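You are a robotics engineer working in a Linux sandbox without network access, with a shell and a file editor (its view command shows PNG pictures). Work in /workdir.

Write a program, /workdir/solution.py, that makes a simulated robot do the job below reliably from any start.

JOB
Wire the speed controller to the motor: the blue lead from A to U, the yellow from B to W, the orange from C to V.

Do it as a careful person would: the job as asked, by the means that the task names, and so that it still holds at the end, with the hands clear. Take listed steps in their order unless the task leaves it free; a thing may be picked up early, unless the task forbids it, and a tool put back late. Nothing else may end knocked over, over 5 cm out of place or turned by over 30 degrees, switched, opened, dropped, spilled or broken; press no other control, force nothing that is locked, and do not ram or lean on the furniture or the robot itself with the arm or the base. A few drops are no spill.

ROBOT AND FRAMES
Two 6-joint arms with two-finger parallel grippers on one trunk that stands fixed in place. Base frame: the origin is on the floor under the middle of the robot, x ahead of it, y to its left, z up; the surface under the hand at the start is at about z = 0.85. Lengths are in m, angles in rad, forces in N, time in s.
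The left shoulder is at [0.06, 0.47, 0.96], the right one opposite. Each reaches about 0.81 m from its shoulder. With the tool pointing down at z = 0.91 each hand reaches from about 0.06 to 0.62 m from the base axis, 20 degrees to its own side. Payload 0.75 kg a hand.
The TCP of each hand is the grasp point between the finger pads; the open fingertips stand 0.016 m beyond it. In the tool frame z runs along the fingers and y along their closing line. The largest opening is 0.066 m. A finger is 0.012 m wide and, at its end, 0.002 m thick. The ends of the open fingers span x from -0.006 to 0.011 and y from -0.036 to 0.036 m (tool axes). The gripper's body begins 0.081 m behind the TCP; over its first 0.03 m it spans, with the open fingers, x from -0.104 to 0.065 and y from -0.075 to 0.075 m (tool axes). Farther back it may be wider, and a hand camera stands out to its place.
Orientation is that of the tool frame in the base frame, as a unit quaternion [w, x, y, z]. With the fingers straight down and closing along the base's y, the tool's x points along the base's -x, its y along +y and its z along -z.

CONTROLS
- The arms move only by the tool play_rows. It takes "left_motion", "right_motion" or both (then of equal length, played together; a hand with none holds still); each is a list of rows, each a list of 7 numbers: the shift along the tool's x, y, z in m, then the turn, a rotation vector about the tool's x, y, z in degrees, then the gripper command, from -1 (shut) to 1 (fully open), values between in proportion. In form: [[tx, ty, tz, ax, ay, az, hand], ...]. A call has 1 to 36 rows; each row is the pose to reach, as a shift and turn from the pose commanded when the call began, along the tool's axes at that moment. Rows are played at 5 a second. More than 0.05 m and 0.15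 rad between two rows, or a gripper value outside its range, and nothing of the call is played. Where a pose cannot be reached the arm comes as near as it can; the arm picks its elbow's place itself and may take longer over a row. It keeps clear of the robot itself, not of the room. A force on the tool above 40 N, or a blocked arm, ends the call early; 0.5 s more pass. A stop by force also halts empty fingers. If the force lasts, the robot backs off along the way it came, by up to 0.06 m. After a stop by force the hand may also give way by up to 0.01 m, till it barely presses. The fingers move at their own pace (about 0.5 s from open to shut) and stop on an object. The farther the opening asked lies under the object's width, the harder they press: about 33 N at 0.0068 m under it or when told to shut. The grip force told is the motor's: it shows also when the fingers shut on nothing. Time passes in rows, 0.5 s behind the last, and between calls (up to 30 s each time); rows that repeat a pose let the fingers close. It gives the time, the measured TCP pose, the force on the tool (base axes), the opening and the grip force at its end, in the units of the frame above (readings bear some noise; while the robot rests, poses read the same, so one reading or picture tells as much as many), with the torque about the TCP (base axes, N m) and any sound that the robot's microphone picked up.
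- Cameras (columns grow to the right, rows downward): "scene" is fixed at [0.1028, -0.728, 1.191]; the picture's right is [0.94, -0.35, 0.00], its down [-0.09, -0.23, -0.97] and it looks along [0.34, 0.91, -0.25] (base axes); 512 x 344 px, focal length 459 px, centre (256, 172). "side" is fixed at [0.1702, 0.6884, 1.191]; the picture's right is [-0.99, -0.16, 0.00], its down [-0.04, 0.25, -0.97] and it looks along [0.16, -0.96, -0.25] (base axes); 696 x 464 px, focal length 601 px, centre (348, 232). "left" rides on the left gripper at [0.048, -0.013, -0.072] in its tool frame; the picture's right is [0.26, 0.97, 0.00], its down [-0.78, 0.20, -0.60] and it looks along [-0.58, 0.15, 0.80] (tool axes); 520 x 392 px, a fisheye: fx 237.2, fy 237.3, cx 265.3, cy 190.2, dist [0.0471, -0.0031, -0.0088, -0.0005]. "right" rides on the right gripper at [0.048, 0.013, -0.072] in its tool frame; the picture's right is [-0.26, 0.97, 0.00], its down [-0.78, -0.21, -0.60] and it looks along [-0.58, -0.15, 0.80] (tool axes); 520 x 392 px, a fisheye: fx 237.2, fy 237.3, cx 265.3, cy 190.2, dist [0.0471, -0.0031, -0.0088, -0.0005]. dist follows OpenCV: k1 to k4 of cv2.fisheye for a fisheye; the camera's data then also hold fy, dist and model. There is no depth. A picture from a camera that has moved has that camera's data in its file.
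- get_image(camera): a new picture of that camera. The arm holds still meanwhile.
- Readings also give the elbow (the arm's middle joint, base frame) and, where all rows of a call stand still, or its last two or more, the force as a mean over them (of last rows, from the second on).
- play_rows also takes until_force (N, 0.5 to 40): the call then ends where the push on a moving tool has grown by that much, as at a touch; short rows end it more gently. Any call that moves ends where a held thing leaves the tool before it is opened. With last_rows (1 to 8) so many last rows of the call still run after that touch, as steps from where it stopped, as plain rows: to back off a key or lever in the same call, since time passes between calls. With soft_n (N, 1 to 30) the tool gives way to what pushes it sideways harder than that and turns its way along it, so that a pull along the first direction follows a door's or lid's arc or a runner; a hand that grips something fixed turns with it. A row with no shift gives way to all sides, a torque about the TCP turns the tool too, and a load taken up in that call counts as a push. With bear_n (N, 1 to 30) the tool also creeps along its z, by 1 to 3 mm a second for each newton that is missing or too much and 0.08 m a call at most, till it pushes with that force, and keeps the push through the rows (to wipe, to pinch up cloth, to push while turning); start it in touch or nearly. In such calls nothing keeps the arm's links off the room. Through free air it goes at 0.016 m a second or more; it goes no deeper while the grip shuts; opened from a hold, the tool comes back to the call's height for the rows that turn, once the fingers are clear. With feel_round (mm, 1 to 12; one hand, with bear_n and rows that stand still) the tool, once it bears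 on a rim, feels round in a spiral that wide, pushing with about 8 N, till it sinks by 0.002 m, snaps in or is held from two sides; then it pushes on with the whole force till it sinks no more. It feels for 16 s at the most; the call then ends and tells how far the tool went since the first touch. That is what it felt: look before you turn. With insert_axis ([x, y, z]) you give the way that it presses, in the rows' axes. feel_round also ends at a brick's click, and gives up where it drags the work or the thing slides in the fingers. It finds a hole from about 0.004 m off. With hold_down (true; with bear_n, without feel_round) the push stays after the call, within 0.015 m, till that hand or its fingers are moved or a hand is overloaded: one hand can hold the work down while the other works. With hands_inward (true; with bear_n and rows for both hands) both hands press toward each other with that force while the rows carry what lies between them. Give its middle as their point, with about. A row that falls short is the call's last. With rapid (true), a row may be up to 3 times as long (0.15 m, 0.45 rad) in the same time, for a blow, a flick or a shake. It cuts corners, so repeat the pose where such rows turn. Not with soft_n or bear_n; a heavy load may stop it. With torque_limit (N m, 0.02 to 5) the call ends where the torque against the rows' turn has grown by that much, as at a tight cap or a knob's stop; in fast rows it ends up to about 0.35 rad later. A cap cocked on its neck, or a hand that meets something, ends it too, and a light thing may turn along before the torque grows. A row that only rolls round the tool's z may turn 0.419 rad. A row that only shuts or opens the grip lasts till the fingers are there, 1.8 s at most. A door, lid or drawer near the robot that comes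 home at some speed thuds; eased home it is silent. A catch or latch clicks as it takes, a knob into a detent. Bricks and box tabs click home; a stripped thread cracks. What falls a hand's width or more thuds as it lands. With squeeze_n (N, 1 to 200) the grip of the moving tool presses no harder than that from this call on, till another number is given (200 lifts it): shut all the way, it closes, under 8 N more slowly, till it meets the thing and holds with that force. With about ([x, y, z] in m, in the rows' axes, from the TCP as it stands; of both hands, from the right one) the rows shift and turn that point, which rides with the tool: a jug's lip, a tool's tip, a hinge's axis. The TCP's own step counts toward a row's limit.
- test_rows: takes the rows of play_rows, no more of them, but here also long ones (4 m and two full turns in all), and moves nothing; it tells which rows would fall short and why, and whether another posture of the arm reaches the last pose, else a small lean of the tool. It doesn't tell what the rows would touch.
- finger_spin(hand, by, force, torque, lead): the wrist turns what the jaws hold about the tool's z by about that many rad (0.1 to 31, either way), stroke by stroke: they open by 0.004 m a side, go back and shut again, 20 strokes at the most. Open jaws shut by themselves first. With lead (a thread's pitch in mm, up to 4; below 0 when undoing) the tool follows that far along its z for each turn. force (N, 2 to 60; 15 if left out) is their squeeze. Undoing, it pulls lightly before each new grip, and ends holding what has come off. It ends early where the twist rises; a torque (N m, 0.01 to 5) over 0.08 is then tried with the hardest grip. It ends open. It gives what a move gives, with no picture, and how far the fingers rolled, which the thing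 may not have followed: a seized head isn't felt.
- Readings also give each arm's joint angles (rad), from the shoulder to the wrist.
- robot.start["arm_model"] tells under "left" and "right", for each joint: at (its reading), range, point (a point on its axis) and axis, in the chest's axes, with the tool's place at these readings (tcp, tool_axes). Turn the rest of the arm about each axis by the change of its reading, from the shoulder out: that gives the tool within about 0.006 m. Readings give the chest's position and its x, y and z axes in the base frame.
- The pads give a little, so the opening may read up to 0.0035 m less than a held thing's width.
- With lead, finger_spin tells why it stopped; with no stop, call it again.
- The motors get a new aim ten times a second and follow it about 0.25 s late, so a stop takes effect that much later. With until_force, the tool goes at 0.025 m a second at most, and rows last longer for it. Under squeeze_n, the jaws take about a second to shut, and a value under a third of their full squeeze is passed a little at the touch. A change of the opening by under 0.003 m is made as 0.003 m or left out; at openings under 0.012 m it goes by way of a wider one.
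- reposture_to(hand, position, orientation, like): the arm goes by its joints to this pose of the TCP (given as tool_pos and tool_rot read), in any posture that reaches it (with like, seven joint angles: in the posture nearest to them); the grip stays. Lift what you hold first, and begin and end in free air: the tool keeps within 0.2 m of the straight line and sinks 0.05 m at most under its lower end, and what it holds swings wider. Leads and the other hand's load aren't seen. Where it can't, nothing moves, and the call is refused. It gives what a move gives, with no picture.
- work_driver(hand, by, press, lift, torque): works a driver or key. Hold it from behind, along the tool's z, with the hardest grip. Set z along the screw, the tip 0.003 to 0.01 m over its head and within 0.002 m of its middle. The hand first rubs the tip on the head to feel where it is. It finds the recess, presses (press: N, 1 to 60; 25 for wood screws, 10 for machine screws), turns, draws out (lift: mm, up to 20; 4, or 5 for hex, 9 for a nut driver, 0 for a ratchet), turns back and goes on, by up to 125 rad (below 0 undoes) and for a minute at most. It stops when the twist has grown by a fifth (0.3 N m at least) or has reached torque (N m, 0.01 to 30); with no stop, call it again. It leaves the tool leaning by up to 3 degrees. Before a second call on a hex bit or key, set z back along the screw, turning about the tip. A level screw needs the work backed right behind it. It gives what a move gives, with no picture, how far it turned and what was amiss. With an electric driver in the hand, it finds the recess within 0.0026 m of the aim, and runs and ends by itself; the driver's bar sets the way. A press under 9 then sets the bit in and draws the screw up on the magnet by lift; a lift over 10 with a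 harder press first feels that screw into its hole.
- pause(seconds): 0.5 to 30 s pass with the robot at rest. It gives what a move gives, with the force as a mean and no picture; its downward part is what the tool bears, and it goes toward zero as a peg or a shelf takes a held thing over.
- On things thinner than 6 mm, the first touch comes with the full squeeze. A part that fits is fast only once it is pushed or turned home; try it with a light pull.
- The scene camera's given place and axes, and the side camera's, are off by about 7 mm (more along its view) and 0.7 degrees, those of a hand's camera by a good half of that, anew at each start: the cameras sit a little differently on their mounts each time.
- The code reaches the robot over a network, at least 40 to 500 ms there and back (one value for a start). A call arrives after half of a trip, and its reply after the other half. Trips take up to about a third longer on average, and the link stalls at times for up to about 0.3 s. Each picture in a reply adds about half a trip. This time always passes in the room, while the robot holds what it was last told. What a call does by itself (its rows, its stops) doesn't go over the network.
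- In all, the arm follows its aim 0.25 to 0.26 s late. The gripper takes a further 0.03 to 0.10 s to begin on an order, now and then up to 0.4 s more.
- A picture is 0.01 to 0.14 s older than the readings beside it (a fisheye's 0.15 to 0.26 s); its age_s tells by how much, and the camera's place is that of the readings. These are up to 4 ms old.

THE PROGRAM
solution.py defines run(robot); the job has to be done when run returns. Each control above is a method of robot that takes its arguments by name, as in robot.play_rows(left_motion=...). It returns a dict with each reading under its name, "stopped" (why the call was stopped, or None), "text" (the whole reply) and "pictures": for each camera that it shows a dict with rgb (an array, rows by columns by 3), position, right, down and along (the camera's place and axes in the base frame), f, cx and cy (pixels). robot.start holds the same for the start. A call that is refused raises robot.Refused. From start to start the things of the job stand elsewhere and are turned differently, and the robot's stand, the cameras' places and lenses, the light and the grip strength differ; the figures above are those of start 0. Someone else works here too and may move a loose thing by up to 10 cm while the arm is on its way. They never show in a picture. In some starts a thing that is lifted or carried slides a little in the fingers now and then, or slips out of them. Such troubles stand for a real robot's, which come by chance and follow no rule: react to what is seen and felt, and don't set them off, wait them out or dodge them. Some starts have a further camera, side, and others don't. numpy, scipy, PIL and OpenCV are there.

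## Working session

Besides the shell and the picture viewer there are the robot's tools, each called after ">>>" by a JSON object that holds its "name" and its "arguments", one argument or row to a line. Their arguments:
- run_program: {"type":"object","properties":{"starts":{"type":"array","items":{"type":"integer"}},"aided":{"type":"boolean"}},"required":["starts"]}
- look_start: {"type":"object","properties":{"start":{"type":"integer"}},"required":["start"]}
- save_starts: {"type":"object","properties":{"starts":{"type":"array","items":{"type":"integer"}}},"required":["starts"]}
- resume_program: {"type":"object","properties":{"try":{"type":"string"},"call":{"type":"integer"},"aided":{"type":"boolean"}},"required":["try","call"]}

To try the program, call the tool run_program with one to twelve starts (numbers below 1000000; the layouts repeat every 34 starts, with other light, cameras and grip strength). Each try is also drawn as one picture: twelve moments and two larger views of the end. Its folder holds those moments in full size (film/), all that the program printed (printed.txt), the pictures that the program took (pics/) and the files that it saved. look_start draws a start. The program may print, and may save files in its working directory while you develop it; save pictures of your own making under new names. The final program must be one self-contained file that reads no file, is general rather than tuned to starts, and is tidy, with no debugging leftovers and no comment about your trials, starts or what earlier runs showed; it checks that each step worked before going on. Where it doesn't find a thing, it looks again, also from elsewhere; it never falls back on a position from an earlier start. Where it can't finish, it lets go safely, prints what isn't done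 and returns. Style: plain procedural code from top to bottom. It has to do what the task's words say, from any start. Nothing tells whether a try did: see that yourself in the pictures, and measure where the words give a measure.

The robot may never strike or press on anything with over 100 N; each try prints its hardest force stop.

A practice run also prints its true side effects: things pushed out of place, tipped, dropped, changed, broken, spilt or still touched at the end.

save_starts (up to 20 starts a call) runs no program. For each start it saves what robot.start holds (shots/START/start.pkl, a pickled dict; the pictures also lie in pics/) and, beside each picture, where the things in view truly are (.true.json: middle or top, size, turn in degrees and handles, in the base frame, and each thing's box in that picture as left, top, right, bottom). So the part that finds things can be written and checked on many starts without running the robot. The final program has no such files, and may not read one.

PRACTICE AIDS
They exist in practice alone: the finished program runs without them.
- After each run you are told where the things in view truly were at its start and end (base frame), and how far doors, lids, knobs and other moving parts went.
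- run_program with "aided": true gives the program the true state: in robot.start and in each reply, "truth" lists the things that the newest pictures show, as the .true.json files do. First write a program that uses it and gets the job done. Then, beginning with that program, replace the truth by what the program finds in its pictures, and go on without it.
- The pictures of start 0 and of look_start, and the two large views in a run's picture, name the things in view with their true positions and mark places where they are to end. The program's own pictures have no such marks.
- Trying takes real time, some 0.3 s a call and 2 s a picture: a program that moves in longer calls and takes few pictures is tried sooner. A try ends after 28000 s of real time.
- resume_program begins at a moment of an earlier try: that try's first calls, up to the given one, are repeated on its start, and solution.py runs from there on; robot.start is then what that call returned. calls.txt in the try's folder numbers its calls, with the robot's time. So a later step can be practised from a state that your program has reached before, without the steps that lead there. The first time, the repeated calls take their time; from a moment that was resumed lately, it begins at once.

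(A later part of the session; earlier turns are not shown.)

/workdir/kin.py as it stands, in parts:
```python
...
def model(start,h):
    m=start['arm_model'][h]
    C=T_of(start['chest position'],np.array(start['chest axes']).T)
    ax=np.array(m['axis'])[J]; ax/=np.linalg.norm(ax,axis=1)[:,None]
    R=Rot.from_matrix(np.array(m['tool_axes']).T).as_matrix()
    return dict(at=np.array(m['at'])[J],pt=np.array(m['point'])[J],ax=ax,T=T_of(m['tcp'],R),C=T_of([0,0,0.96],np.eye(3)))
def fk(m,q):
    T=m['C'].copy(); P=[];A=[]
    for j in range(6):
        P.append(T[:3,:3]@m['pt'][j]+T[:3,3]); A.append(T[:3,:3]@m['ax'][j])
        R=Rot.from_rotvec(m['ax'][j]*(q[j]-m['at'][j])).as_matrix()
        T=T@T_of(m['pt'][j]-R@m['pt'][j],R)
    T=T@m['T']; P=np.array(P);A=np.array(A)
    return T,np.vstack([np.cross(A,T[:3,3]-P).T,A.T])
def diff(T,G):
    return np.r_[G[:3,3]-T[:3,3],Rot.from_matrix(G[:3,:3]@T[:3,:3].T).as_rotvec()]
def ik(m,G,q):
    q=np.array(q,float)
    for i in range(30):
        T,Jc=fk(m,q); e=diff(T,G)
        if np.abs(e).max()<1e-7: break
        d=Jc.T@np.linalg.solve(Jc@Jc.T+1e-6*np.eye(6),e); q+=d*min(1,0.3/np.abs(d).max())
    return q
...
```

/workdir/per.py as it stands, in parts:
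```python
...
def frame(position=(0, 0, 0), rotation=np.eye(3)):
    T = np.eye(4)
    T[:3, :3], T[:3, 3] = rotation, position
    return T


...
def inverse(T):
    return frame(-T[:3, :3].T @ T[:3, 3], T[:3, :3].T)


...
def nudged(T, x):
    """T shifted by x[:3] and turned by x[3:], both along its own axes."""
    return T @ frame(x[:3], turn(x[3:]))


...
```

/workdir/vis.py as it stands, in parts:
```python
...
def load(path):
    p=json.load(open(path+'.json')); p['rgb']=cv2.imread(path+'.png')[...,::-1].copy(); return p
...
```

```bash
cd /workdir; sed -i 's/^G = dict.*/G = dict(s0=0.050, pitch=0.036, sz=0.028, sx=-0.0003, inner=0.0309, outer=0.1415, bottom=0.0101, l0=0.0376, l1=0.0523, top=0.054, back=0.022, backc=0.0227, cinner=0.0307, couter=0.1408)/' per.py
cat > st5.py <<'E'
import pickle
from per import *
import kin
from scipy.optimize import least_squares as ls
np.set_printoptions(linewidth=200,precision=1,suppress=True)
OUT=[o for o in pickle.load(open('st4.pkl','rb')) if len(o['seen'])>=3]
for s in [0,7,12]:
  st=pickle.load(open(f'shots/{s}/start.pkl','rb'))
  for h in ['left','right']:
    M=kin.model(st,h); O=[o for o in OUT if o['s']==s and o['h']==h]
    for o in O:
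        o['q']=kin.ik(M,o['rd'],np.array(o['e']['r'][h+'_joint angles'])[kin.J]); o['tool']=o['S']@frame([0,0,-0.001])@inverse(o['T'])@inverse(o['mount'])
        o['J']=kin.fk(M,o['q'])[1]; com=o['rd'][:3,:3]@np.array([-0.01,0,-0.10]); F=np.array([0,0,-1.])
        o['tau']=o['J'].T@np.r_[F,np.cross(com,F)]
    for name,use in [('joint',[1,0,0]),('tool',[0,1,0]),('both',[1,1,0]),('all',[1,1,1])]:
        def err(x):
            E=[]
            for o in O:
                q=o['q']+x[:6]*use[0]; q[3]+=use[2]*x[12]*np.tanh(o['tau'][3]/0.004); q[4]+=use[2]*x[13]*np.tanh(o['tau'][4]/0.004)
                E.append(kin.diff(nudged(kin.fk(M,q)[0],x[6:12]*use[1]),o['tool']))
            return np.array(E)
        r=ls(lambda x:np.r_[(err(x)/[.001,.001,.001,.006,.006,.006]).ravel(),x/([.03]*6+[.003]*3+[.05]*5)],np.zeros(14),loss='soft_l1',f_scale=2)
        e=err(r.x); print(s,h,len(O),name.ljust(5),np.sqrt((e[:,:3]**2).mean(0))*1000,np.degrees(np.sqrt((e[:,3:]**2).mean(0))),np.degrees(r.x[:6]),r.x[6:9]*1000,np.degrees(r.x[9:]))
E
python3 st5.py
```

```text
0 left 9 joint [1.2 2.  1.6] [0.3 0.6 0.4] [ 1.1  0.1  0.2 -2.7 -0.2  1.6] [0. 0. 0.] [0. 0. 0. 0. 0.]
0 left 9 tool  [2.5 2.  2.3] [0.9 0.5 0.8] [0. 0. 0. 0. 0. 0.] [ 2.3 -1.8  0.7] [-1.3 -1.5  0.7  0.   0. ]
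0 left 9 both  [0.6 1.7 1. ] [0.3 0.6 0.3] [ 0.8  0.9 -0.6 -2.6 -0.2  0.3] [ 3.8 -0.7 -4.1] [-0.1 -0.1 -0.9  0.   0. ]
0 left 9 all   [0.6 1.6 1. ] [0.3 0.6 0.3] [ 0.8  0.9 -0.6 -2.6  0.4  0.3] [ 3.8 -0.8 -4.2] [-0.1 -0.  -0.9  0.  -0.7]
0 right 9 joint [2.9 2.1 3.8] [0.4 1.6 0.5] [-0.5 -1.   1.4  2.3 -1.1  0.4] [0. 0. 0.] [0. 0. 0. 0. 0.]
0 right 9 tool  [2.2 1.9 4. ] [0.8 1.4 0.8] [0. 0. 0. 0. 0. 0.] [ 2.6 -1.  -3. ] [-1.8  1.   2.2  0.   0. ]
0 right 9 both  [2.  1.8 3.7] [0.4 1.5 0.5] [-0.4 -0.1  0.4  1.9 -0.7  0.2] [ 1.6 -2.  -3.7] [-0.7  0.3  0.6  0.   0. ]
0 right 9 all   [2.3 2.  3.6] [0.4 1.4 0.4] [-0.4 -0.1  0.4  2.  -0.6  0.2] [ 2. -2. -4.] [-0.7  0.4  0.6 -0.2 -0.2]
7 left 8 joint [3.  2.2 1.8] [0.5 0.7 0.6] [ 0.   0.5 -1.4 -1.5  3.1 -5.2] [0. 0. 0.] [0. 0. 0. 0. 0.]
7 left 8 tool  [3.7 2.7 2.6] [0.7 1.3 0.9] [0. 0. 0. 0. 0. 0.] [-0.1  4.1 -2.8] [-2.   0.9  6.1  0.   0. ]
7 left 8 both  [2.  1.6 1.1] [0.5 0.5 0.4] [-0.1  1.7 -2.2 -2.2  3.5 -1.2] [ 3.1 -1.8 -6.2] [ 1.3 -0.2  3.8  0.   0. ]
7 left 8 all   [2.1 1.4 1.1] [0.6 0.5 0.4] [-0.2  1.7 -2.1 -2.2  4.2 -1.2] [ 3.5 -1.8 -6.8] [ 1.3 -0.   3.8 -0.1 -0.9]
7 right 8 joint [2.8 2.9 1.7] [0.6 1.3 0.7] [-0.9 -0.5 -0.   2.1  1.5  1.4] [0. 0. 0.] [0. 0. 0. 0. 0.]
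7 right 8 tool  [2.3 2.6 1.9] [0.6 1.  0.7] [0. 0. 0. 0. 0. 0.] [-1.7 -4.3 -4.8] [0.2 2.1 3.4 0.  0. ]
7 right 8 both  [2.2 2.7 1.5] [0.6 1.2 0.6] [-0.4 -0.6  0.5  0.9  1.1  0.7] [-2.   0.8 -1.7] [-0.5  1.3  1.9  0.   0. ]
7 right 8 all   [1.5 2.3 1.5] [0.7 1.2 0.6] [-0.4 -0.7  0.5  0.5  0.6  0.7] [-2.   0.8 -1.3] [-0.5  1.3  1.9  0.4  0.6]
12 left 9 joint [2.2 2.2 2.2] [0.4 0.9 0.4] [ 0.3  0.5 -1.  -1.2  1.8  0.3] [0. 0. 0.] [0. 0. 0. 0. 0.]
12 left 9 tool  [2.4 1.9 2.9] [0.5 1.2 0.7] [0. 0. 0. 0. 0. 0.] [ 1.2  0.8 -1.1] [-1.3  0.7  0.6  0.   0. ]
12 left 9 both  [1.  1.5 1.6] [0.4 0.9 0.3] [ 0.1  1.9 -2.  -1.6  1.9  0.1] [ 3.6 -1.  -7.3] [ 0.6 -0.1 -0.3  0.   0. ]
12 left 9 all   [1.  1.6 1.6] [0.4 0.9 0.3] [ 0.2  1.9 -2.  -1.6  1.6  0.1] [ 3.4 -1.  -7.1] [ 0.6 -0.1 -0.3  0.1  0.3]
12 right 4 joint [ 1.3 19.3  0.6] [0.4 0.9 0.3] [ 0.  -1.1  1.8  1.5 -2.  -2.4] [0. 0. 0.] [0. 0. 0. 0. 0.]
12 right 4 tool  [ 1.7 18.3  1.3] [0.2 0.5 0.5] [0. 0. 0. 0. 0. 0.] [ 2.9  2.3 -3.3] [-2.   0.3 -1.6  0.   0. ]
12 right 4 both  [ 1.  18.5  1.3] [0.2 0.6 0.4] [ 0.2  0.2 -0.1  0.3 -0.7 -0.4] [ 1.7 -1.5 -4. ] [-1.2  0.4 -1.2  0.   0. ]
12 right 4 all   [ 1.  18.5  1.3] [0.2 0.6 0.4] [ 0.2  0.1 -0.   0.2 -0.2 -0.4] [ 1.7 -1.6 -3.9] [-1.1  0.5 -1.1  0.  -0.7]
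```

```bash
cd /workdir && ls && cat per.py
```

```text
G.pkl
MN.pkl
__pycache__
an1.py
crops.py
dev.py
fing.pkl
fing.py
fing2.py
kin.py
mont.py
per.py
pics
runs
shots
solution.py
st1.py
st2.py
st3.pkl
st3.py
st4.pkl
st4.py
st5.py
start0
summ.py
v
vis.py
zoom.py
import cv2
import numpy as np
from scipy.ndimage import map_coordinates
from scipy.spatial.transform import Rotation as Rot

# ---------------------------------------------------------------- geometry

def frame(position=(0, 0, 0), rotation=np.eye(3)):
    T = np.eye(4)
    T[:3, :3], T[:3, 3] = rotation, position
    return T


def turn(vector):
    return cv2.Rodrigues(np.asarray(vector, float))[0]


def turn_vector(R):
    return Rot.from_matrix(R).as_rotvec()


def inverse(T):
    return frame(-T[:3, :3].T @ T[:3, 3], T[:3, :3].T)


def carry(T, points):
    return np.asarray(points, float) @ T[:3, :3].T + T[:3, 3]


def nudged(T, x):
    """T shifted by x[:3] and turned by x[3:], both along its own axes."""
    return T @ frame(x[:3], turn(x[3:]))


def unit(v):
    v = np.asarray(v, float)
    return v / (np.linalg.norm(v, axis=-1, keepdims=True) + 1e-12)


def project(view, points):
    """Pixels of points that are given in the camera's frame."""
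    x, y, z = points[..., 0], points[..., 1], points[..., 2]
    if "dist" in view:
        r = np.hypot(x, y) + 1e-12
        t, k = np.arctan2(r, z), view["dist"]
        s = t * t
        scale = t * (1 + s * (k[0] + s * (k[1] + s * (k[2] + s * k[3])))) / r
    else:
        scale = 1 / np.maximum(z, 1e-3)
    return np.stack([view["cx"] + view["f"] * x * scale, view["cy"] + view.get("fy", view["f"]) * y * scale], -1)


def sample(field, pixels, outside=0.0):
    return map_coordinates(field, [pixels[..., 1], pixels[..., 0]], order=1, cval=outside)


def blur(image, sigma):
    return cv2.GaussianBlur(image.astype(np.float32), (0, 0), sigma)


def ramp(value, low, high):
    return np.clip((value - low) / (high - low), 0, 1).astype(np.float32)


# ---------------------------------------------------------------- pictures

# Outline of one finger in the tool frame, y counted outward from the pad.
TIP_BACK, TIP_FRONT = np.array([0.0051, 0.0006, 0.0218]), np.array([-0.0042, -0.0001, 0.0193])
ROOT_FRONT, KNUCKLE = np.array([-0.0319, 0.0077, -0.055]), np.array([0.0149, 0.0237, -0.0293])
HUES = {"blue": (200, 240), "yellow": (37, 66), "orange": (13, 33), "red": (-20, 12)}


def between(a, b, count, start=0.0, stop=1.0):
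    return np.asarray(a) + np.linspace(start, stop, count)[:, None] * (np.asarray(b) - np.asarray(a))


def finger_point(point, side, opening):
    return np.array([point[0], side * (opening / 2 + point[1]), point[2]])


def finger_mask(view, mount, opening):
    """The pixels that show the hand itself or lie outside the lens."""
    mask = np.zeros(view["rgb"].shape[:2], np.uint8)
    for side in (-1, 1):
        bulge = [KNUCKLE + d for d in ([0.004, 0, -0.002], [0.010, 0.004, -0.008], [0.02, 0.05, -0.02], [0, 0.07, -0.06], [-0.03, 0.03, -0.085], [-0.032, 0, -0.075])]
        for ring in ([ROOT_FRONT, TIP_FRONT, TIP_BACK, KNUCKLE] + bulge[:5], [ROOT_FRONT, TIP_FRONT, TIP_BACK, np.array([0.018, 0.006, -0.05])]):
            corners = [finger_point(p, side, opening) for p in ring]
            path = np.vstack([between(a, b, 12) for a, b in zip(corners, corners[1:] + corners[:1])])
            cv2.fillPoly(mask, [np.round(project(view, carry(inverse(mount), path))).astype(np.int32)], 1)
    rows, columns = np.indices(mask.shape)
    return (mask > 0) | (np.hypot(columns - view["cx"], rows - view["cy"]) > 1.06 * view["f"])


def prepare(picture, gains=np.ones(3)):
    """A picture with the colour maps that the searches use."""
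    view = dict(picture)
    rgb = blur(picture["rgb"], 0.6) * np.float32(gains) / 255
    hue, saturation, value = cv2.split(cv2.cvtColor(rgb, cv2.COLOR_RGB2HSV))
    hue = (hue + 60) % 360 - 60
    view["colour"], view["value"], view["chroma"] = rgb, value, saturation * value
    for name, (low, high) in HUES.items():
        fits = ramp(hue, low - 3, low + 3) * ramp(-hue, -high - 3, -high + 3)
        view[name] = fits * ramp(saturation, 0.45, 0.6) * (ramp(value, 0.1, 0.2) if name == "red" else ramp(value, 0.28, 0.48))
    view["pale"] = ramp(rgb.min(2), 0.2, 0.36) * ramp(rgb[..., 0] - rgb[..., 2], -0.12, -0.04) * ramp(-saturation, -0.62, -0.5)
    view["hidden"] = np.zeros(value.shape, bool)
    return view


def edge_offsets(field, pixels, normals, reach):
    """Along each normal: how far off the field falls most steeply, and by how much it falls."""
    steps = np.arange(-reach - 1.25, reach + 1.3, 0.25)
    profile = sample(field, pixels[:, None] + steps[None, :, None] * normals[:, None])
    fall = profile[:, :-10] - profile[:, 10:]
    best = np.argmax(fall * (1 - 0.3 * (steps[5:-5] / reach) ** 2), 1)
    peak = fall[np.arange(len(best)), best]
    weight = np.maximum(fall - 0.6 * peak[:, None], 0) * (np.abs(steps[5:-5] - steps[5:-5][best, None]) < 2.1) + 1e-12
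    inner = (best > 0) & (best < fall.shape[1] - 1)
    return (weight * steps[5:-5]).sum(1) / weight.sum(1), peak * inner


def match_edges(view, T, points, outward, field, reach, least):
    """Rows (point, normal, found pixel) for the model's edge points that show in the picture."""
    pixels = project(view, carry(T, points))
    along = unit(project(view, carry(T, points + 1e-4 * outward[1])) - pixels)
    normals = np.stack([along[:, 1], -along[:, 0]], 1)
    normals *= np.sign(((project(view, carry(T, points + 1e-4 * outward[0])) - pixels) * normals).sum(1))[:, None]
    offset, fall = edge_offsets(field, pixels, normals, reach)
    found = pixels + offset[:, None] * normals
    good = fall > least
    for step in (-2.5, 2.5):
        good &= sample(view["hidden"].astype(np.float32), found + step * normals, 1.0) < 0.1
    return np.hstack([points, normals, found])[good]


def misfit(view, T, rows):
    return ((project(view, carry(T, rows[:, :3])) - rows[:, 5:7]) * rows[:, 3:5]).sum(1)


def least_squares(residuals, x, spread, scale, rounds=4):
    """Robust Gauss-Newton with a zero-mean prior; gives x and its covariance."""
    x = np.array(x, float)
    for _ in range(rounds):
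        r = residuals(x)
        J = np.stack([(residuals(x + 1e-5 * e) - r) / 1e-5 for e in np.eye(len(x))], 1)
        w = 1 / (1 + (r / scale) ** 2) ** 1.5
        H = J.T @ (J * w[:, None]) + np.diag(1 / np.square(spread))
        x -= np.linalg.solve(H, J.T @ (w * r) + x / np.square(spread))
    return x, np.linalg.inv(H)


# ---------------------------------------------------------------- the test stand
# Its frame: origin on the bench under the middle of the socket faces, x into them, y left, z up.
G = dict(s0=0.050, pitch=0.036, sz=0.028, sx=-0.0003, inner=0.0309, outer=0.1415, bottom=0.0101, l0=0.0376, l1=0.0523, top=0.054, back=0.022, backc=0.0227, cinner=0.0307, couter=0.1408)


def sockets(G=G):
    ys = G["s0"] + G["pitch"] * np.arange(3)
    return {n: np.array([G["sx"], y, G["sz"]]) for n, y in zip("CBAUVW", np.r_[ys, -ys])}


def stand_patches():
    """Points on and round the stand, with how much red and how much pale speak for each."""
    rows = []
    for y in np.arange(0.036, 0.14, 0.009):
        rows += [(0, y, 0.015, 1, -1), (0, y, 0.020, 1, -1), (0, y, 0.036, 0.5, -0.5), (0, y, 0.042, -1, 1), (0, y, 0.050, -1, 1), (0.010, y, 0.055, -1, 1),
                 (0, y, 0.005, -1, -1), (-0.012, y, 0, -1, -1),
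                 (0, -y, 0.015, -1, 1), (0, -y, 0.020, -1, 1), (0, -y, 0.038, -1, 1), (0, -y, 0.050, -1, 1), (0.010, -y, 0.055, -1, 1),
                 (0, -y, 0.005, -1, -1), (-0.012, -y, 0, -1, -1), (0.032, -y, 0.055, -0.5, -0.5)]
    for z in np.arange(0.012, 0.05, 0.005):
        rows += [(0, y, z, -1, -1) for y in (-0.152, -0.145, -0.018, 0.018, 0.145, 0.152)]
    rows += [(*p, -2, -2) for p in sockets().values()]
    return np.array(rows)


def stand_scores(view, poses, smooth):
    """How well the stand's colours fit at each pose (stand to camera), from -1 to 1."""
    patches = stand_patches()
    pixels = project(view, np.einsum("nij,pj->npi", poses[:, :3, :3], patches[:, :3]) + poses[:, None, :3, 3])
    columns = np.clip(np.round(pixels[..., 0]).astype(int), 0, view["rgb"].shape[1] - 1)
    rows = np.clip(np.round(pixels[..., 1]).astype(int), 0, view["rgb"].shape[0] - 1)
    total = 0
    for name, weight in (("red", patches[:, 3]), ("pale", patches[:, 4])):
        field = blur(view[name] * ~view["hidden"], smooth)
        field[[0, -1]], field[:, [0, -1]] = 0, 0
        total = total + field[rows, columns] @ weight
    return total / np.maximum(patches[:, 3:], 0).sum()


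def search_stand(view, guess, spread):
    """The stand's pose in the camera, searched widely round a guess, and its score."""
    random = np.random.default_rng(0)
    seeds, spread = np.zeros((1, 6)), np.array(spread, float)
    for count, shrink, smooth in ((6000, 1, 4), (3000, 0.4, 2.5), (2000, 0.25, 2), (1500, 0.15, 1.5), (1000, 0.08, 1)):
        x = seeds[random.integers(len(seeds), size=count)] + random.normal(size=(count, 6)) * spread * shrink
        x = np.vstack([seeds, x])
        moves = np.tile(np.eye(4), (len(x), 1, 1))
        moves[:, :3, 3], moves[:, :3, :3] = x[:, :3], Rot.from_rotvec(x[:, 3:]).as_matrix()
        scores = stand_scores(view, guess @ moves, smooth)
        order = np.argsort(0.004 * ((x / spread) ** 2).sum(1) - scores)
        seeds = x[order[:15]]
    return nudged(guess, seeds[0]), scores[order[0]]


def stand_edges(G=G):
    """Straight edges: two ends, the side on which the field is lower, and the field."""
    X, Y, Z = np.eye(3)
    i, o, ci, co = G["inner"], G["outer"], G["cinner"], G["couter"]
    return [([0, i, G["l0"]], [0, o, G["l0"]], -Z, "green"), ([0, i, G["bottom"]], [0, o, G["bottom"]], -Z, "redness"),
            ([0, i, G["l1"]], [0, o, G["l1"]], Z, "green"), ([G["back"], i, G["top"]], [G["back"], o, G["top"]], X, "green"),
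            ([0, i, G["bottom"]], [0, i, G["l0"]], -Y, "redness"), ([0, o, G["bottom"]], [0, o, G["l0"]], Y, "redness"),
            ([0, -ci, G["bottom"]], [0, -co, G["bottom"]], -Z, "value"), ([G["backc"], -ci, G["top"]], [G["backc"], -co, G["top"]], X, "value"),
            ([0, -ci, G["bottom"]], [0, -ci, G["top"]], Y, "value"), ([0, -co, G["bottom"]], [0, -co, G["top"]], -Y, "value")]


def match_socket(view, T, name, reach, G=G):
    """The pixel at which this socket shows, searched within reach (m) on its face, or None."""
    centre, cell, half = sockets(G)[name], 0.00025, 30
    span = half + int(reach / cell)
    across, up = np.meshgrid(*[np.arange(-span, span + 1) * cell] * 2)
    pixels = project(view, carry(T, centre + np.stack([0 * up, across, up], -1)))
    shown = sample(view["hidden"].astype(np.float32), pixels, 1.0) < 0.1
    patch = sample(view["colour"][..., 0], pixels).astype(np.float32)
    radius = np.hypot(across, up)[span - half:span + half + 1, span - half:span + half + 1]
    pattern = np.select([radius < 0.0022, radius < 0.0032, radius < 0.0041, radius < 0.0062], [0.05, 0.85, 0.1, 0.45], 1.0)
    size = np.linalg.norm(T[:3, :3] @ centre + T[:3, 3]) / view["f"] / cell
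    disc = (radius < 0.0075).astype(np.float32)
    best = (0.6, None)
    for soft in (0.8, 1.4):
        scores = np.nan_to_num(cv2.matchTemplate(patch, blur(pattern, soft * size), cv2.TM_CCOEFF_NORMED, mask=disc), posinf=0, neginf=0)
        row, column = np.unravel_index(scores.argmax(), scores.shape)
        if 0 < row < len(scores) - 1 and 0 < column < len(scores) - 1 and scores[row, column] > best[0]:
            if shown[row:row + 2 * half + 1, column:column + 2 * half + 1][radius < 0.0062].mean() > 0.97:
                shift = [(a - c) / (2 * (a - 2 * b + c) - 1e-9) for a, b, c in (scores[row, column - 1:column + 2], scores[row - 1:row + 2, column])]
                spot = centre + np.array([0, column + shift[0] + half - span, row + shift[1] + half - span]) * cell
                best = (scores[row, column], project(view, carry(T, spot)))
    return best[1]


def match_stand(view, T, reach, G=G):
    """Rows that tie the stand's edges and sockets to the picture, and the sockets seen."""
    rgb, eye = view["colour"], inverse(T)[:3, 3]
    fields = {"green": rgb[..., 1], "value": rgb[..., 0], "redness": rgb[..., 0] - rgb[..., 1]}
    rows, seen, tags = [], [], []
    for k, (a, b, out, field) in enumerate(stand_edges(G)):
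        if abs(out[1]) > 0.5 and (eye - a) @ out > -0.003 or out[0] > 0.5 and eye[2] < a[2] + 0.03:
            continue
        count = int(np.linalg.norm(np.subtract(b, a)) / 0.005)
        rows.append(match_edges(view, T, between(a, b, count, 0.6 / count, 1 - 0.6 / count), (out, unit(np.subtract(b, a))), fields[field], reach, 0.06))
        tags += [k] * len(rows[-1])
    for name, centre in sockets(G).items():
        pixel = match_socket(view, T, name, 0.0007 * reach + 0.0005, G)
        if pixel is not None:
            rows += [[[*centre, 2.5, 0, *pixel], [*centre, 0, 2.5, *pixel]]]
            seen.append(name)
            tags += [name] * 2
    return np.vstack(rows), seen, tags


def fit_stand(view, guess, spread, about=(0, 0, 0.028), reaches=(7, 4, 2.5, 2)):
    """The stand's pose in the camera, refined from a guess that is good to a few pixels."""
    pivot, x = frame(about), np.zeros(6)
    pose = lambda x: nudged(guess @ pivot, x) @ inverse(pivot)
    for reach in reaches:
        rows, seen, tags = match_stand(view, pose(x), reach)
        x, covariance = least_squares(lambda x: misfit(view, pose(x), rows) / 0.6, x, spread, reach / 1.2)
    return pose(x), np.sqrt(np.diag(covariance)), rows, seen, tags
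```

```bash
cd /workdir && cat kin.py dev.py vis.py mont.py zoom.py solution.py
```

```text
import numpy as np
from scipy.spatial.transform import Rotation as Rot
J=[0,1,3,4,5,6]
def T_of(p,R):
    T=np.eye(4);T[:3,:3]=R;T[:3,3]=p;return T
def pose(r,h):
    q=r[h+'_tool_rot']; return T_of(r[h+'_tool_pos'], Rot.from_quat([q[1],q[2],q[3],q[0]]).as_matrix())
def orient(yaw,tilt,roll=0):
    return Rot.from_euler('ZXY',[yaw,roll,180-tilt],degrees=True).as_matrix()
def model(start,h):
    m=start['arm_model'][h]
    C=T_of(start['chest position'],np.array(start['chest axes']).T)
    ax=np.array(m['axis'])[J]; ax/=np.linalg.norm(ax,axis=1)[:,None]
    R=Rot.from_matrix(np.array(m['tool_axes']).T).as_matrix()
    return dict(at=np.array(m['at'])[J],pt=np.array(m['point'])[J],ax=ax,T=T_of(m['tcp'],R),C=T_of([0,0,0.96],np.eye(3)))
def fk(m,q):
    T=m['C'].copy(); P=[];A=[]
    for j in range(6):
        P.append(T[:3,:3]@m['pt'][j]+T[:3,3]); A.append(T[:3,:3]@m['ax'][j])
        R=Rot.from_rotvec(m['ax'][j]*(q[j]-m['at'][j])).as_matrix()
        T=T@T_of(m['pt'][j]-R@m['pt'][j],R)
    T=T@m['T']; P=np.array(P);A=np.array(A)
    return T,np.vstack([np.cross(A,T[:3,3]-P).T,A.T])
def diff(T,G):
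    return np.r_[G[:3,3]-T[:3,3],Rot.from_matrix(G[:3,:3]@T[:3,:3].T).as_rotvec()]
def ik(m,G,q):
    q=np.array(q,float)
    for i in range(30):
        T,Jc=fk(m,q); e=diff(T,G)
        if np.abs(e).max()<1e-7: break
        d=Jc.T@np.linalg.solve(Jc@Jc.T+1e-6*np.eye(6),e); q+=d*min(1,0.3/np.abs(d).max())
    return q
def row(T0,T,g):
    D=np.linalg.inv(T0)@T
    return [*map(float,D[:3,3]),*map(float,np.degrees(Rot.from_matrix(D[:3,:3]).as_rotvec())),g]
def quat(R):
    q=Rot.from_matrix(R).as_quat(); return [float(q[3]),*map(float,q[:3])]
import numpy as np, pickle, sys, cv2
from kin import *
from vis import *
np.set_printoptions(linewidth=200,precision=4,suppress=True)
LOG=[]; S={}; CM={}; G={'left':1,'right':1}; PICS=[]
def init(robot):
    S['robot']=robot; S['r']=robot.start; S['M']={h:model(robot.start,h) for h in G}
    for h in G: CM[h]=pose(robot.start,h)
def rec(r,h,tag):
    S['r']=r
    if r['stopped'] and 'now the measured' in r['stopped']: CM[h]=pose(r,h)
    LOG.append(dict(h=h,C=CM[h].copy(),tag=tag,**{k:v for k,v in r.items() if k not in('pictures',)}))
    d=diff(CM[h],pose(r,h))
    print(tag,h,r['time'],r[h+'_tool_pos'],'m-c',np.round(d[:3]*1000,1),np.round(np.degrees(d[3:]),1),r[h+'_force'],r[h+'_grip_width'],r['stopped'])
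def rep(h,T):
    r=S['robot'].reposture_to(hand=h,position=list(map(float,T[:3,3])),orientation=quat(T[:3,:3])); CM[h]=T.copy(); rec(r,h,'rep')
def go(h,T,tag='go',step=0.03,hold=0,**kw):
    d=diff(CM[h],T); n=max(1,int(np.ceil(max(np.linalg.norm(d[:3])/step,np.linalg.norm(d[3:])/0.1))))
    rows=[row(CM[h],T_of(CM[h][:3,3]+d[:3]*k/n,Rot.from_rotvec(d[3:]*k/n).as_matrix()@CM[h][:3,:3]),G[h]) for k in range(1,n+1)]
    rows+=rows[-1:]*hold
    r=S['robot'].play_rows(**{h+'_motion':rows},**kw); CM[h]=T.copy(); rec(r,h,tag); return r
def sh(h,d,**kw):
    T=CM[h].copy(); T[:3,3]+=d; return go(h,T,**kw)
def pic(c,tag=''):
    r=S['robot'].get_image(camera=c); p=r['pictures'][c]
    PICS.append(dict(cam=c,tag=tag,p=p,r={k:v for k,v in S['r'].items() if k!='pictures'},truth=r.get('truth'),CM={k:v.copy() for k,v in CM.items()}))
    return p
def save():
    pickle.dump((LOG,{k:v for k,v in S['robot'].start.items() if k!='pictures'},PICS),open('log.pkl','wb'))
    print('.'*1500)
import numpy as np, cv2, json
from kin import *
def cam_pose(p):
    R=np.array([p['right'],p['down'],p['along']]).T
    return T_of(p['position'],Rot.from_matrix(R).as_matrix())
def project(p,P):
    P=np.asarray(P,float); x,y,z=P[...,0],P[...,1],P[...,2]
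    if 'dist' not in p: return np.stack([p['cx']+p['f']*x/z,p['cy']+p['f']*y/z],-1)
    r=np.hypot(x,y)+1e-12; t=np.arctan2(r,z); k=p['dist']; t2=t*t
    d=t*(1+t2*(k[0]+t2*(k[1]+t2*(k[2]+t2*k[3]))))/r
    return np.stack([p['cx']+p['f']*x*d,p['cy']+p['fy']*y*d],-1)
def rays(p,uv):
    uv=np.asarray(uv,float)
    x=(uv[...,0]-p['cx'])/p['f']; y=(uv[...,1]-p['cy'])/p.get('fy',p['f'])
    if 'dist' not in p:
        v=np.stack([x,y,np.ones_like(x)],-1); return v/np.linalg.norm(v,axis=-1,keepdims=True)
    d=np.hypot(x,y)+1e-12; t=d.copy(); k=p['dist']
    for i in range(8):
        t2=t*t; t=d/(1+t2*(k[0]+t2*(k[1]+t2*(k[2]+t2*k[3]))))
    return np.stack([np.sin(t)*x/d,np.sin(t)*y/d,np.cos(t)],-1)
def apply(T,P): return np.asarray(P,float)@T[:3,:3].T+T[:3,3]
def inv(T): return np.linalg.inv(T)
def load(path):
    p=json.load(open(path+'.json')); p['rgb']=cv2.imread(path+'.png')[...,::-1].copy(); return p
def cmask(rgb,c):
    h=cv2.cvtColor(cv2.GaussianBlur(rgb,(0,0),0.7),cv2.COLOR_RGB2HSV); H,S,V=h[...,0].astype(int),h[...,1],h[...,2]
    lo,hi={'blue':(100,118),'yellow':(19,32),'orange':(5,15)}[c]
    return ((H>=lo)&(H<=hi)&(S>150)&(V>110)).astype(np.uint8)
def ortho(p,C,origin,u,v,res,shape):
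    j,i=np.meshgrid(np.arange(shape[1]),np.arange(shape[0]))
    P=np.array(origin)+j[...,None]*res*np.array(u)+i[...,None]*res*np.array(v)
    uv=project(p,apply(inv(C),P)).astype(np.float32)
    return cv2.remap(p['rgb'],uv[...,0],uv[...,1],cv2.INTER_LINEAR)
import sys,cv2,numpy as np
def mont(files,out,cols=3,scale=1.0,crop=None):
    ims=[]
    for f in files:
        im=cv2.imread(f) if isinstance(f,str) else f
        if crop: im=im[crop[1]:crop[3],crop[0]:crop[2]]
        im=cv2.resize(im,None,fx=scale,fy=scale,interpolation=cv2.INTER_CUBIC)
        ims.append(im)
    h=max(i.shape[0] for i in ims);w=max(i.shape[1] for i in ims)
    rows=(len(ims)+cols-1)//cols
    M=np.zeros((rows*h,cols*w,3),np.uint8)
    for k,i in enumerate(ims):
        M[k//cols*h:k//cols*h+i.shape[0],k%cols*w:k%cols*w+i.shape[1]]=i
    cv2.imwrite(out,M)
if __name__=='__main__':
    mont(sys.argv[4:],sys.argv[1],int(sys.argv[2]),float(sys.argv[3]))
import cv2,numpy as np
def zoom(rgb,x0,y0,x1,y1,s,gamma=1.0,grid=20,pts=(),lines=()):
    im=(255*(rgb[y0:y1,x0:x1,::-1]/255.)**gamma).astype(np.uint8)
    im=cv2.resize(im,None,fx=s,fy=s,interpolation=cv2.INTER_CUBIC)
    f=lambda p:(int(round(((p[0]-x0+0.5)*s-0.5)*8)),int(round(((p[1]-y0+0.5)*s-0.5)*8)))
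    if grid:
        for x in range((x0//grid+1)*grid,x1,grid):
            cv2.putText(im,str(x),(int((x-x0)*s)-12,12),0,0.45,(0,255,255),1)
            for y in range((y0//grid+1)*grid,y1,grid): cv2.circle(im,f((x,y)),8,(0,255,255),-1,cv2.LINE_AA,3)
        for y in range((y0//grid+1)*grid,y1,grid): cv2.putText(im,str(y),(0,int((y-y0)*s)+5),0,0.45,(0,255,255),1)
    for P,c in pts:
        for p in P:
            if np.all(np.abs(p)<5000): cv2.circle(im,f(p),10,c,-1,cv2.LINE_AA,3)
    for P,c in lines:
        cv2.polylines(im,[np.array([f(p) for p in np.clip(P,-3000,3000)])],False,c,1,cv2.LINE_AA,3)
    return im
import sys
sys.path.insert(0,'/workdir')
from dev import *
def run(robot):
    init(robot)
    c=np.array([t for t in robot.start['truth'] if t['name']=='motor test stand'][0]['centre']); f=c[0]-0.033
    for h,s in [('left',1),('right',-1)]:
        rep(h,T_of([0.36,s*0.30,1.12],orient(0,60)))
        for g in [1,-0.1,-0.65]:
            G[h]=g; sh(h,[0,0,0],hold=3); pic(h,'wall')
        G[h]=1
    for h,s in [('left',1),('right',-1)]:
        for dx,dy,z,yaw,t,ro in [(0.10,0,1.02,0,0,20),(0.10,0.08,0.97,0,10,0),(0.08,0.0,0.94,0,10,20),(0.04,0.08,0.91,0,10,0),(0.04,0.08,0.91,0,15,25),(0.05,0.12,0.91,-25,15,0),(0.04,0.0,0.91,0,15,30),(0.06,-0.06,0.92,-20,25,25),(0.12,0.0,0.92,0,25,10),(0.15,0.1,0.93,-70,15,0),(0.12,0.1,0.93,50,10,10),(0.12,0.1,1.0,0,0,0)]:
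            go(h,T_of([f-dx,c[1]+s*dy,z],orient(s*yaw,t,-s*ro)),hold=1); pic(h,'stand')
        go(h,T_of([0.3,s*0.30,1.12],orient(0,0)))
    pic('scene');pic('side')
    save()
```

View /workdir/start0/pics/000_scene.png

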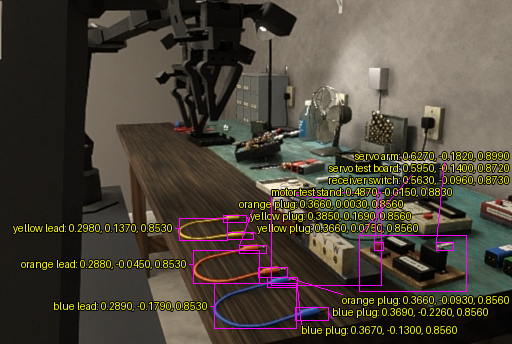

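```bash
cd /workdir && ls runs runs/005_start0 runs/005_start0/pics runs/006_start0/pics | head -150; cat fing2.py; cat st5.py; cat summ.py
```

```text
runs:
003_start0
004_start0
005_start0
006_start0
006_start12
006_start7

runs/005_start0:
calls.txt
film
film.png
log.pkl
pics
printed.txt
solution.py

runs/005_start0/pics:
000_left.json
000_left.png
000_right.json
000_right.png
000_scene.json
000_scene.png
000_side.json
000_side.png
004_left.json
004_left.png
007_left.json
007_left.png
010_left.json
010_left.png
025_left.json
025_left.png
026_side.json
026_side.png
029_left.json
029_left.png
030_side.json
030_side.png
032_left.json
032_left.png
033_side.json
033_side.png
036_left.json
036_left.png
037_side.json
037_side.png
039_left.json
039_left.png
040_side.json
040_side.png
041_scene.json
041_scene.png

runs/006_start0/pics:
000_left.json
000_left.png
000_right.json
000_right.png
000_scene.json
000_scene.png
000_side.json
000_side.png
003_left.json
003_left.png
006_left.json
006_left.png
008_left.json
008_left.png
012_right.json
012_right.png
014_right.json
014_right.png
016_right.json
016_right.png
019_left.json
019_left.png
021_left.json
021_left.png
023_left.json
023_left.png
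026_left.json
026_left.png
028_left.json
028_left.png
030_left.json
030_left.png
033_left.json
033_left.png
035_left.json
035_left.png
037_left.json
037_left.png
040_left.json
040_left.png
043_left.json
043_left.png
045_left.json
045_left.png
049_right.json
049_right.png
051_right.json
051_right.png
054_right.json
054_right.png
056_right.json
056_right.png
058_right.json
058_right.png
061_right.json
061_right.png
063_right.json
063_right.png
065_right.json
065_right.png
068_right.json
068_right.png
070_right.json
070_right.png
073_right.json
073_right.png
075_right.json
075_right.png
078_scene.json
078_scene.png
079_side.json
079_side.png
import pickle
from vis import *
from zoom import *
from mont import mont
from scipy.optimize import least_squares
from scipy.ndimage import map_coordinates
np.set_printoptions(linewidth=200,precision=4,suppress=True)
D={s:pickle.load(open(f'runs/006_start{s}/log.pkl','rb'))[2] for s in [0,7,12]}
MN=pickle.load(open('MN.pkl','rb'))
cams=[(s,h) for s in D for h in ['left','right']]
V=[(cams.index((s,e['cam'])),e) for s in D for e in D[s] if e['tag']=='wall']
def pt(q,s,w): return np.array([q[0],s*(w/2+q[1]),q[2]])
def edges(m,h,w):
    a,b,c,d=m.reshape(4,3); E=[]
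    near=-1 if h=='left' else 1
    for s in (-1,1):
        E.append((pt(d,s,w),pt(a,s,w),s,np.linspace(0.2,0.93,14)))
        if s!=near or w>0.05:
            E.append((pt(a,s,w),pt(b,s,w),s,np.linspace(0.25,0.75,4)))
            E.append((pt(b,s,w),pt(c,s,w),s,np.linspace(0.06,0.95,16)))
    return E
def pts(x,ci,e):
    h=e['cam']; w=e['r'][h+'_grip_width']; y=x[12+6*ci:18+6*ci]
    T=inv(MN[h]@T_of(y[:3],Rot.from_rotvec(y[3:]).as_matrix()))
    U=[];N=[]
    for A,B,s,t in edges(x[:12],h,w):
        u=project(e['p'],apply(T,A+t[:,None]*(B-A))); d=project(e['p'],apply(T,A+(t[:,None]+1e-3)*(B-A)))-u
        d/=np.linalg.norm(d,axis=1)[:,None]; U.append(u); N.append(-s*np.c_[d[:,1],-d[:,0]])
    return np.vstack(U),np.vstack(N)
x=np.r_[0.003,0.0004,0.0204,-0.0056,-0.0002,0.019,-0.0336,0.0081,-0.0488,0.0127,0.0247,-0.0314,np.zeros(36)]
x0=x.copy()
for reach in [22,14,8,4,3,3]:
    tg=[]
    for ci,e in V:
        g=cv2.GaussianBlur(e['p']['rgb'].max(2).astype(np.float32),(0,0),0.8)
        u,n=pts(x,ci,e); t=np.arange(-reach-1,reach+1.01,0.25)
        q=u[:,None]+t[None,:,None]*n[:,None]; pr=map_coordinates(g,[q[...,1],q[...,0]],order=1)
        gr=(pr[:,8:]-pr[:,:-8])*(pr[:,:-8]<70); 
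        if reach>5: gr=gr/(pr[:,8:]+pr[:,:-8]+20)*200
        k=gr.argmax(1); tg.append((u+t[4:-4][k,None]*n,n,gr.max(1)>20))
    def res(x):
        r=[(x[12:].reshape(6,6)/[.003,.003,.004,.005,.005,.005]).ravel()*0.5,(x[:12]-x0[:12])/0.02]
        for (ci,e),(q,n,ok) in zip(V,tg): r.append((((pts(x,ci,e)[0]-q)*n).sum(1))[ok])
        return np.concatenate(r)
    o=least_squares(res,x,loss='cauchy',f_scale=max(0.5,reach/5),x_scale=0.001,max_nfev=12); x=o.x
    print(reach,np.median(np.abs(o.fun[48:])),np.percentile(np.abs(o.fun[48:]),90),len(o.fun))
print(x[:12].reshape(4,3)); print(x[12:].reshape(6,6))
mont([zoom(e['p']['rgb'],60,110,460,380,1.6,0.45,0,[(pts(x,ci,e)[0],(0,0,255))]) for ci,e in V[6:15]],'v/a.png',3)
pickle.dump(x,open('fing.pkl','wb'))
import pickle
from per import *
import kin
from scipy.optimize import least_squares as ls
np.set_printoptions(linewidth=200,precision=1,suppress=True)
OUT=[o for o in pickle.load(open('st4.pkl','rb')) if len(o['seen'])>=3]
for s in [0,7,12]:
  st=pickle.load(open(f'shots/{s}/start.pkl','rb'))
  for h in ['left','right']:
    M=kin.model(st,h); O=[o for o in OUT if o['s']==s and o['h']==h]
    for o in O:
        o['q']=kin.ik(M,o['rd'],np.array(o['e']['r'][h+'_joint angles'])[kin.J]); o['tool']=o['S']@frame([0,0,-0.001])@inverse(o['T'])@inverse(o['mount'])
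        o['J']=kin.fk(M,o['q'])[1]; com=o['rd'][:3,:3]@np.array([-0.01,0,-0.10]); F=np.array([0,0,-1.])
        o['tau']=o['J'].T@np.r_[F,np.cross(com,F)]
    for name,use in [('joint',[1,0,0]),('tool',[0,1,0]),('both',[1,1,0]),('all',[1,1,1])]:
        def err(x):
            E=[]
            for o in O:
                q=o['q']+x[:6]*use[0]; q[3]+=use[2]*x[12]*np.tanh(o['tau'][3]/0.004); q[4]+=use[2]*x[13]*np.tanh(o['tau'][4]/0.004)
                E.append(kin.diff(nudged(kin.fk(M,q)[0],x[6:12]*use[1]),o['tool']))
            return np.array(E)
        r=ls(lambda x:np.r_[(err(x)/[.001,.001,.001,.006,.006,.006]).ravel(),x/([.03]*6+[.003]*3+[.05]*5)],np.zeros(14),loss='soft_l1',f_scale=2)
        e=err(r.x); print(s,h,len(O),name.ljust(5),np.sqrt((e[:,:3]**2).mean(0))*1000,np.degrees(np.sqrt((e[:,3:]**2).mean(0))),np.degrees(r.x[:6]),r.x[6:9]*1000,np.degrees(r.x[9:]))
import json,glob,pickle,numpy as np
for s in range(34):
    T={}
    for f in glob.glob(f'shots/{s}/pics/*.true.json'):
        for t in json.load(open(f))['things']:
            T[(t['name'],tuple(t['centre']))]=t
    d=pickle.load(open(f'shots/{s}/start.pkl','rb'))
    print(s,list(d['pictures']),d['left_tool_pos'],d['right_tool_pos'],d['chest position'])
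    for k,t in sorted(T.items()):
        if 'lead' in k[0]: continue
        print('    ',k[0],t['centre'],t.get('size'),t.get('yaw'))
```

```bash
cd /workdir && python3 mont.py v/a.png 3 1.0 start0/pics/000_left.png start0/pics/000_right.png start0/pics/000_side.png $(ls runs/006_start0/pics/*left.png | sed -n '5p;6p;7p;8p;9p;12p')
```

```text
(no output)
```

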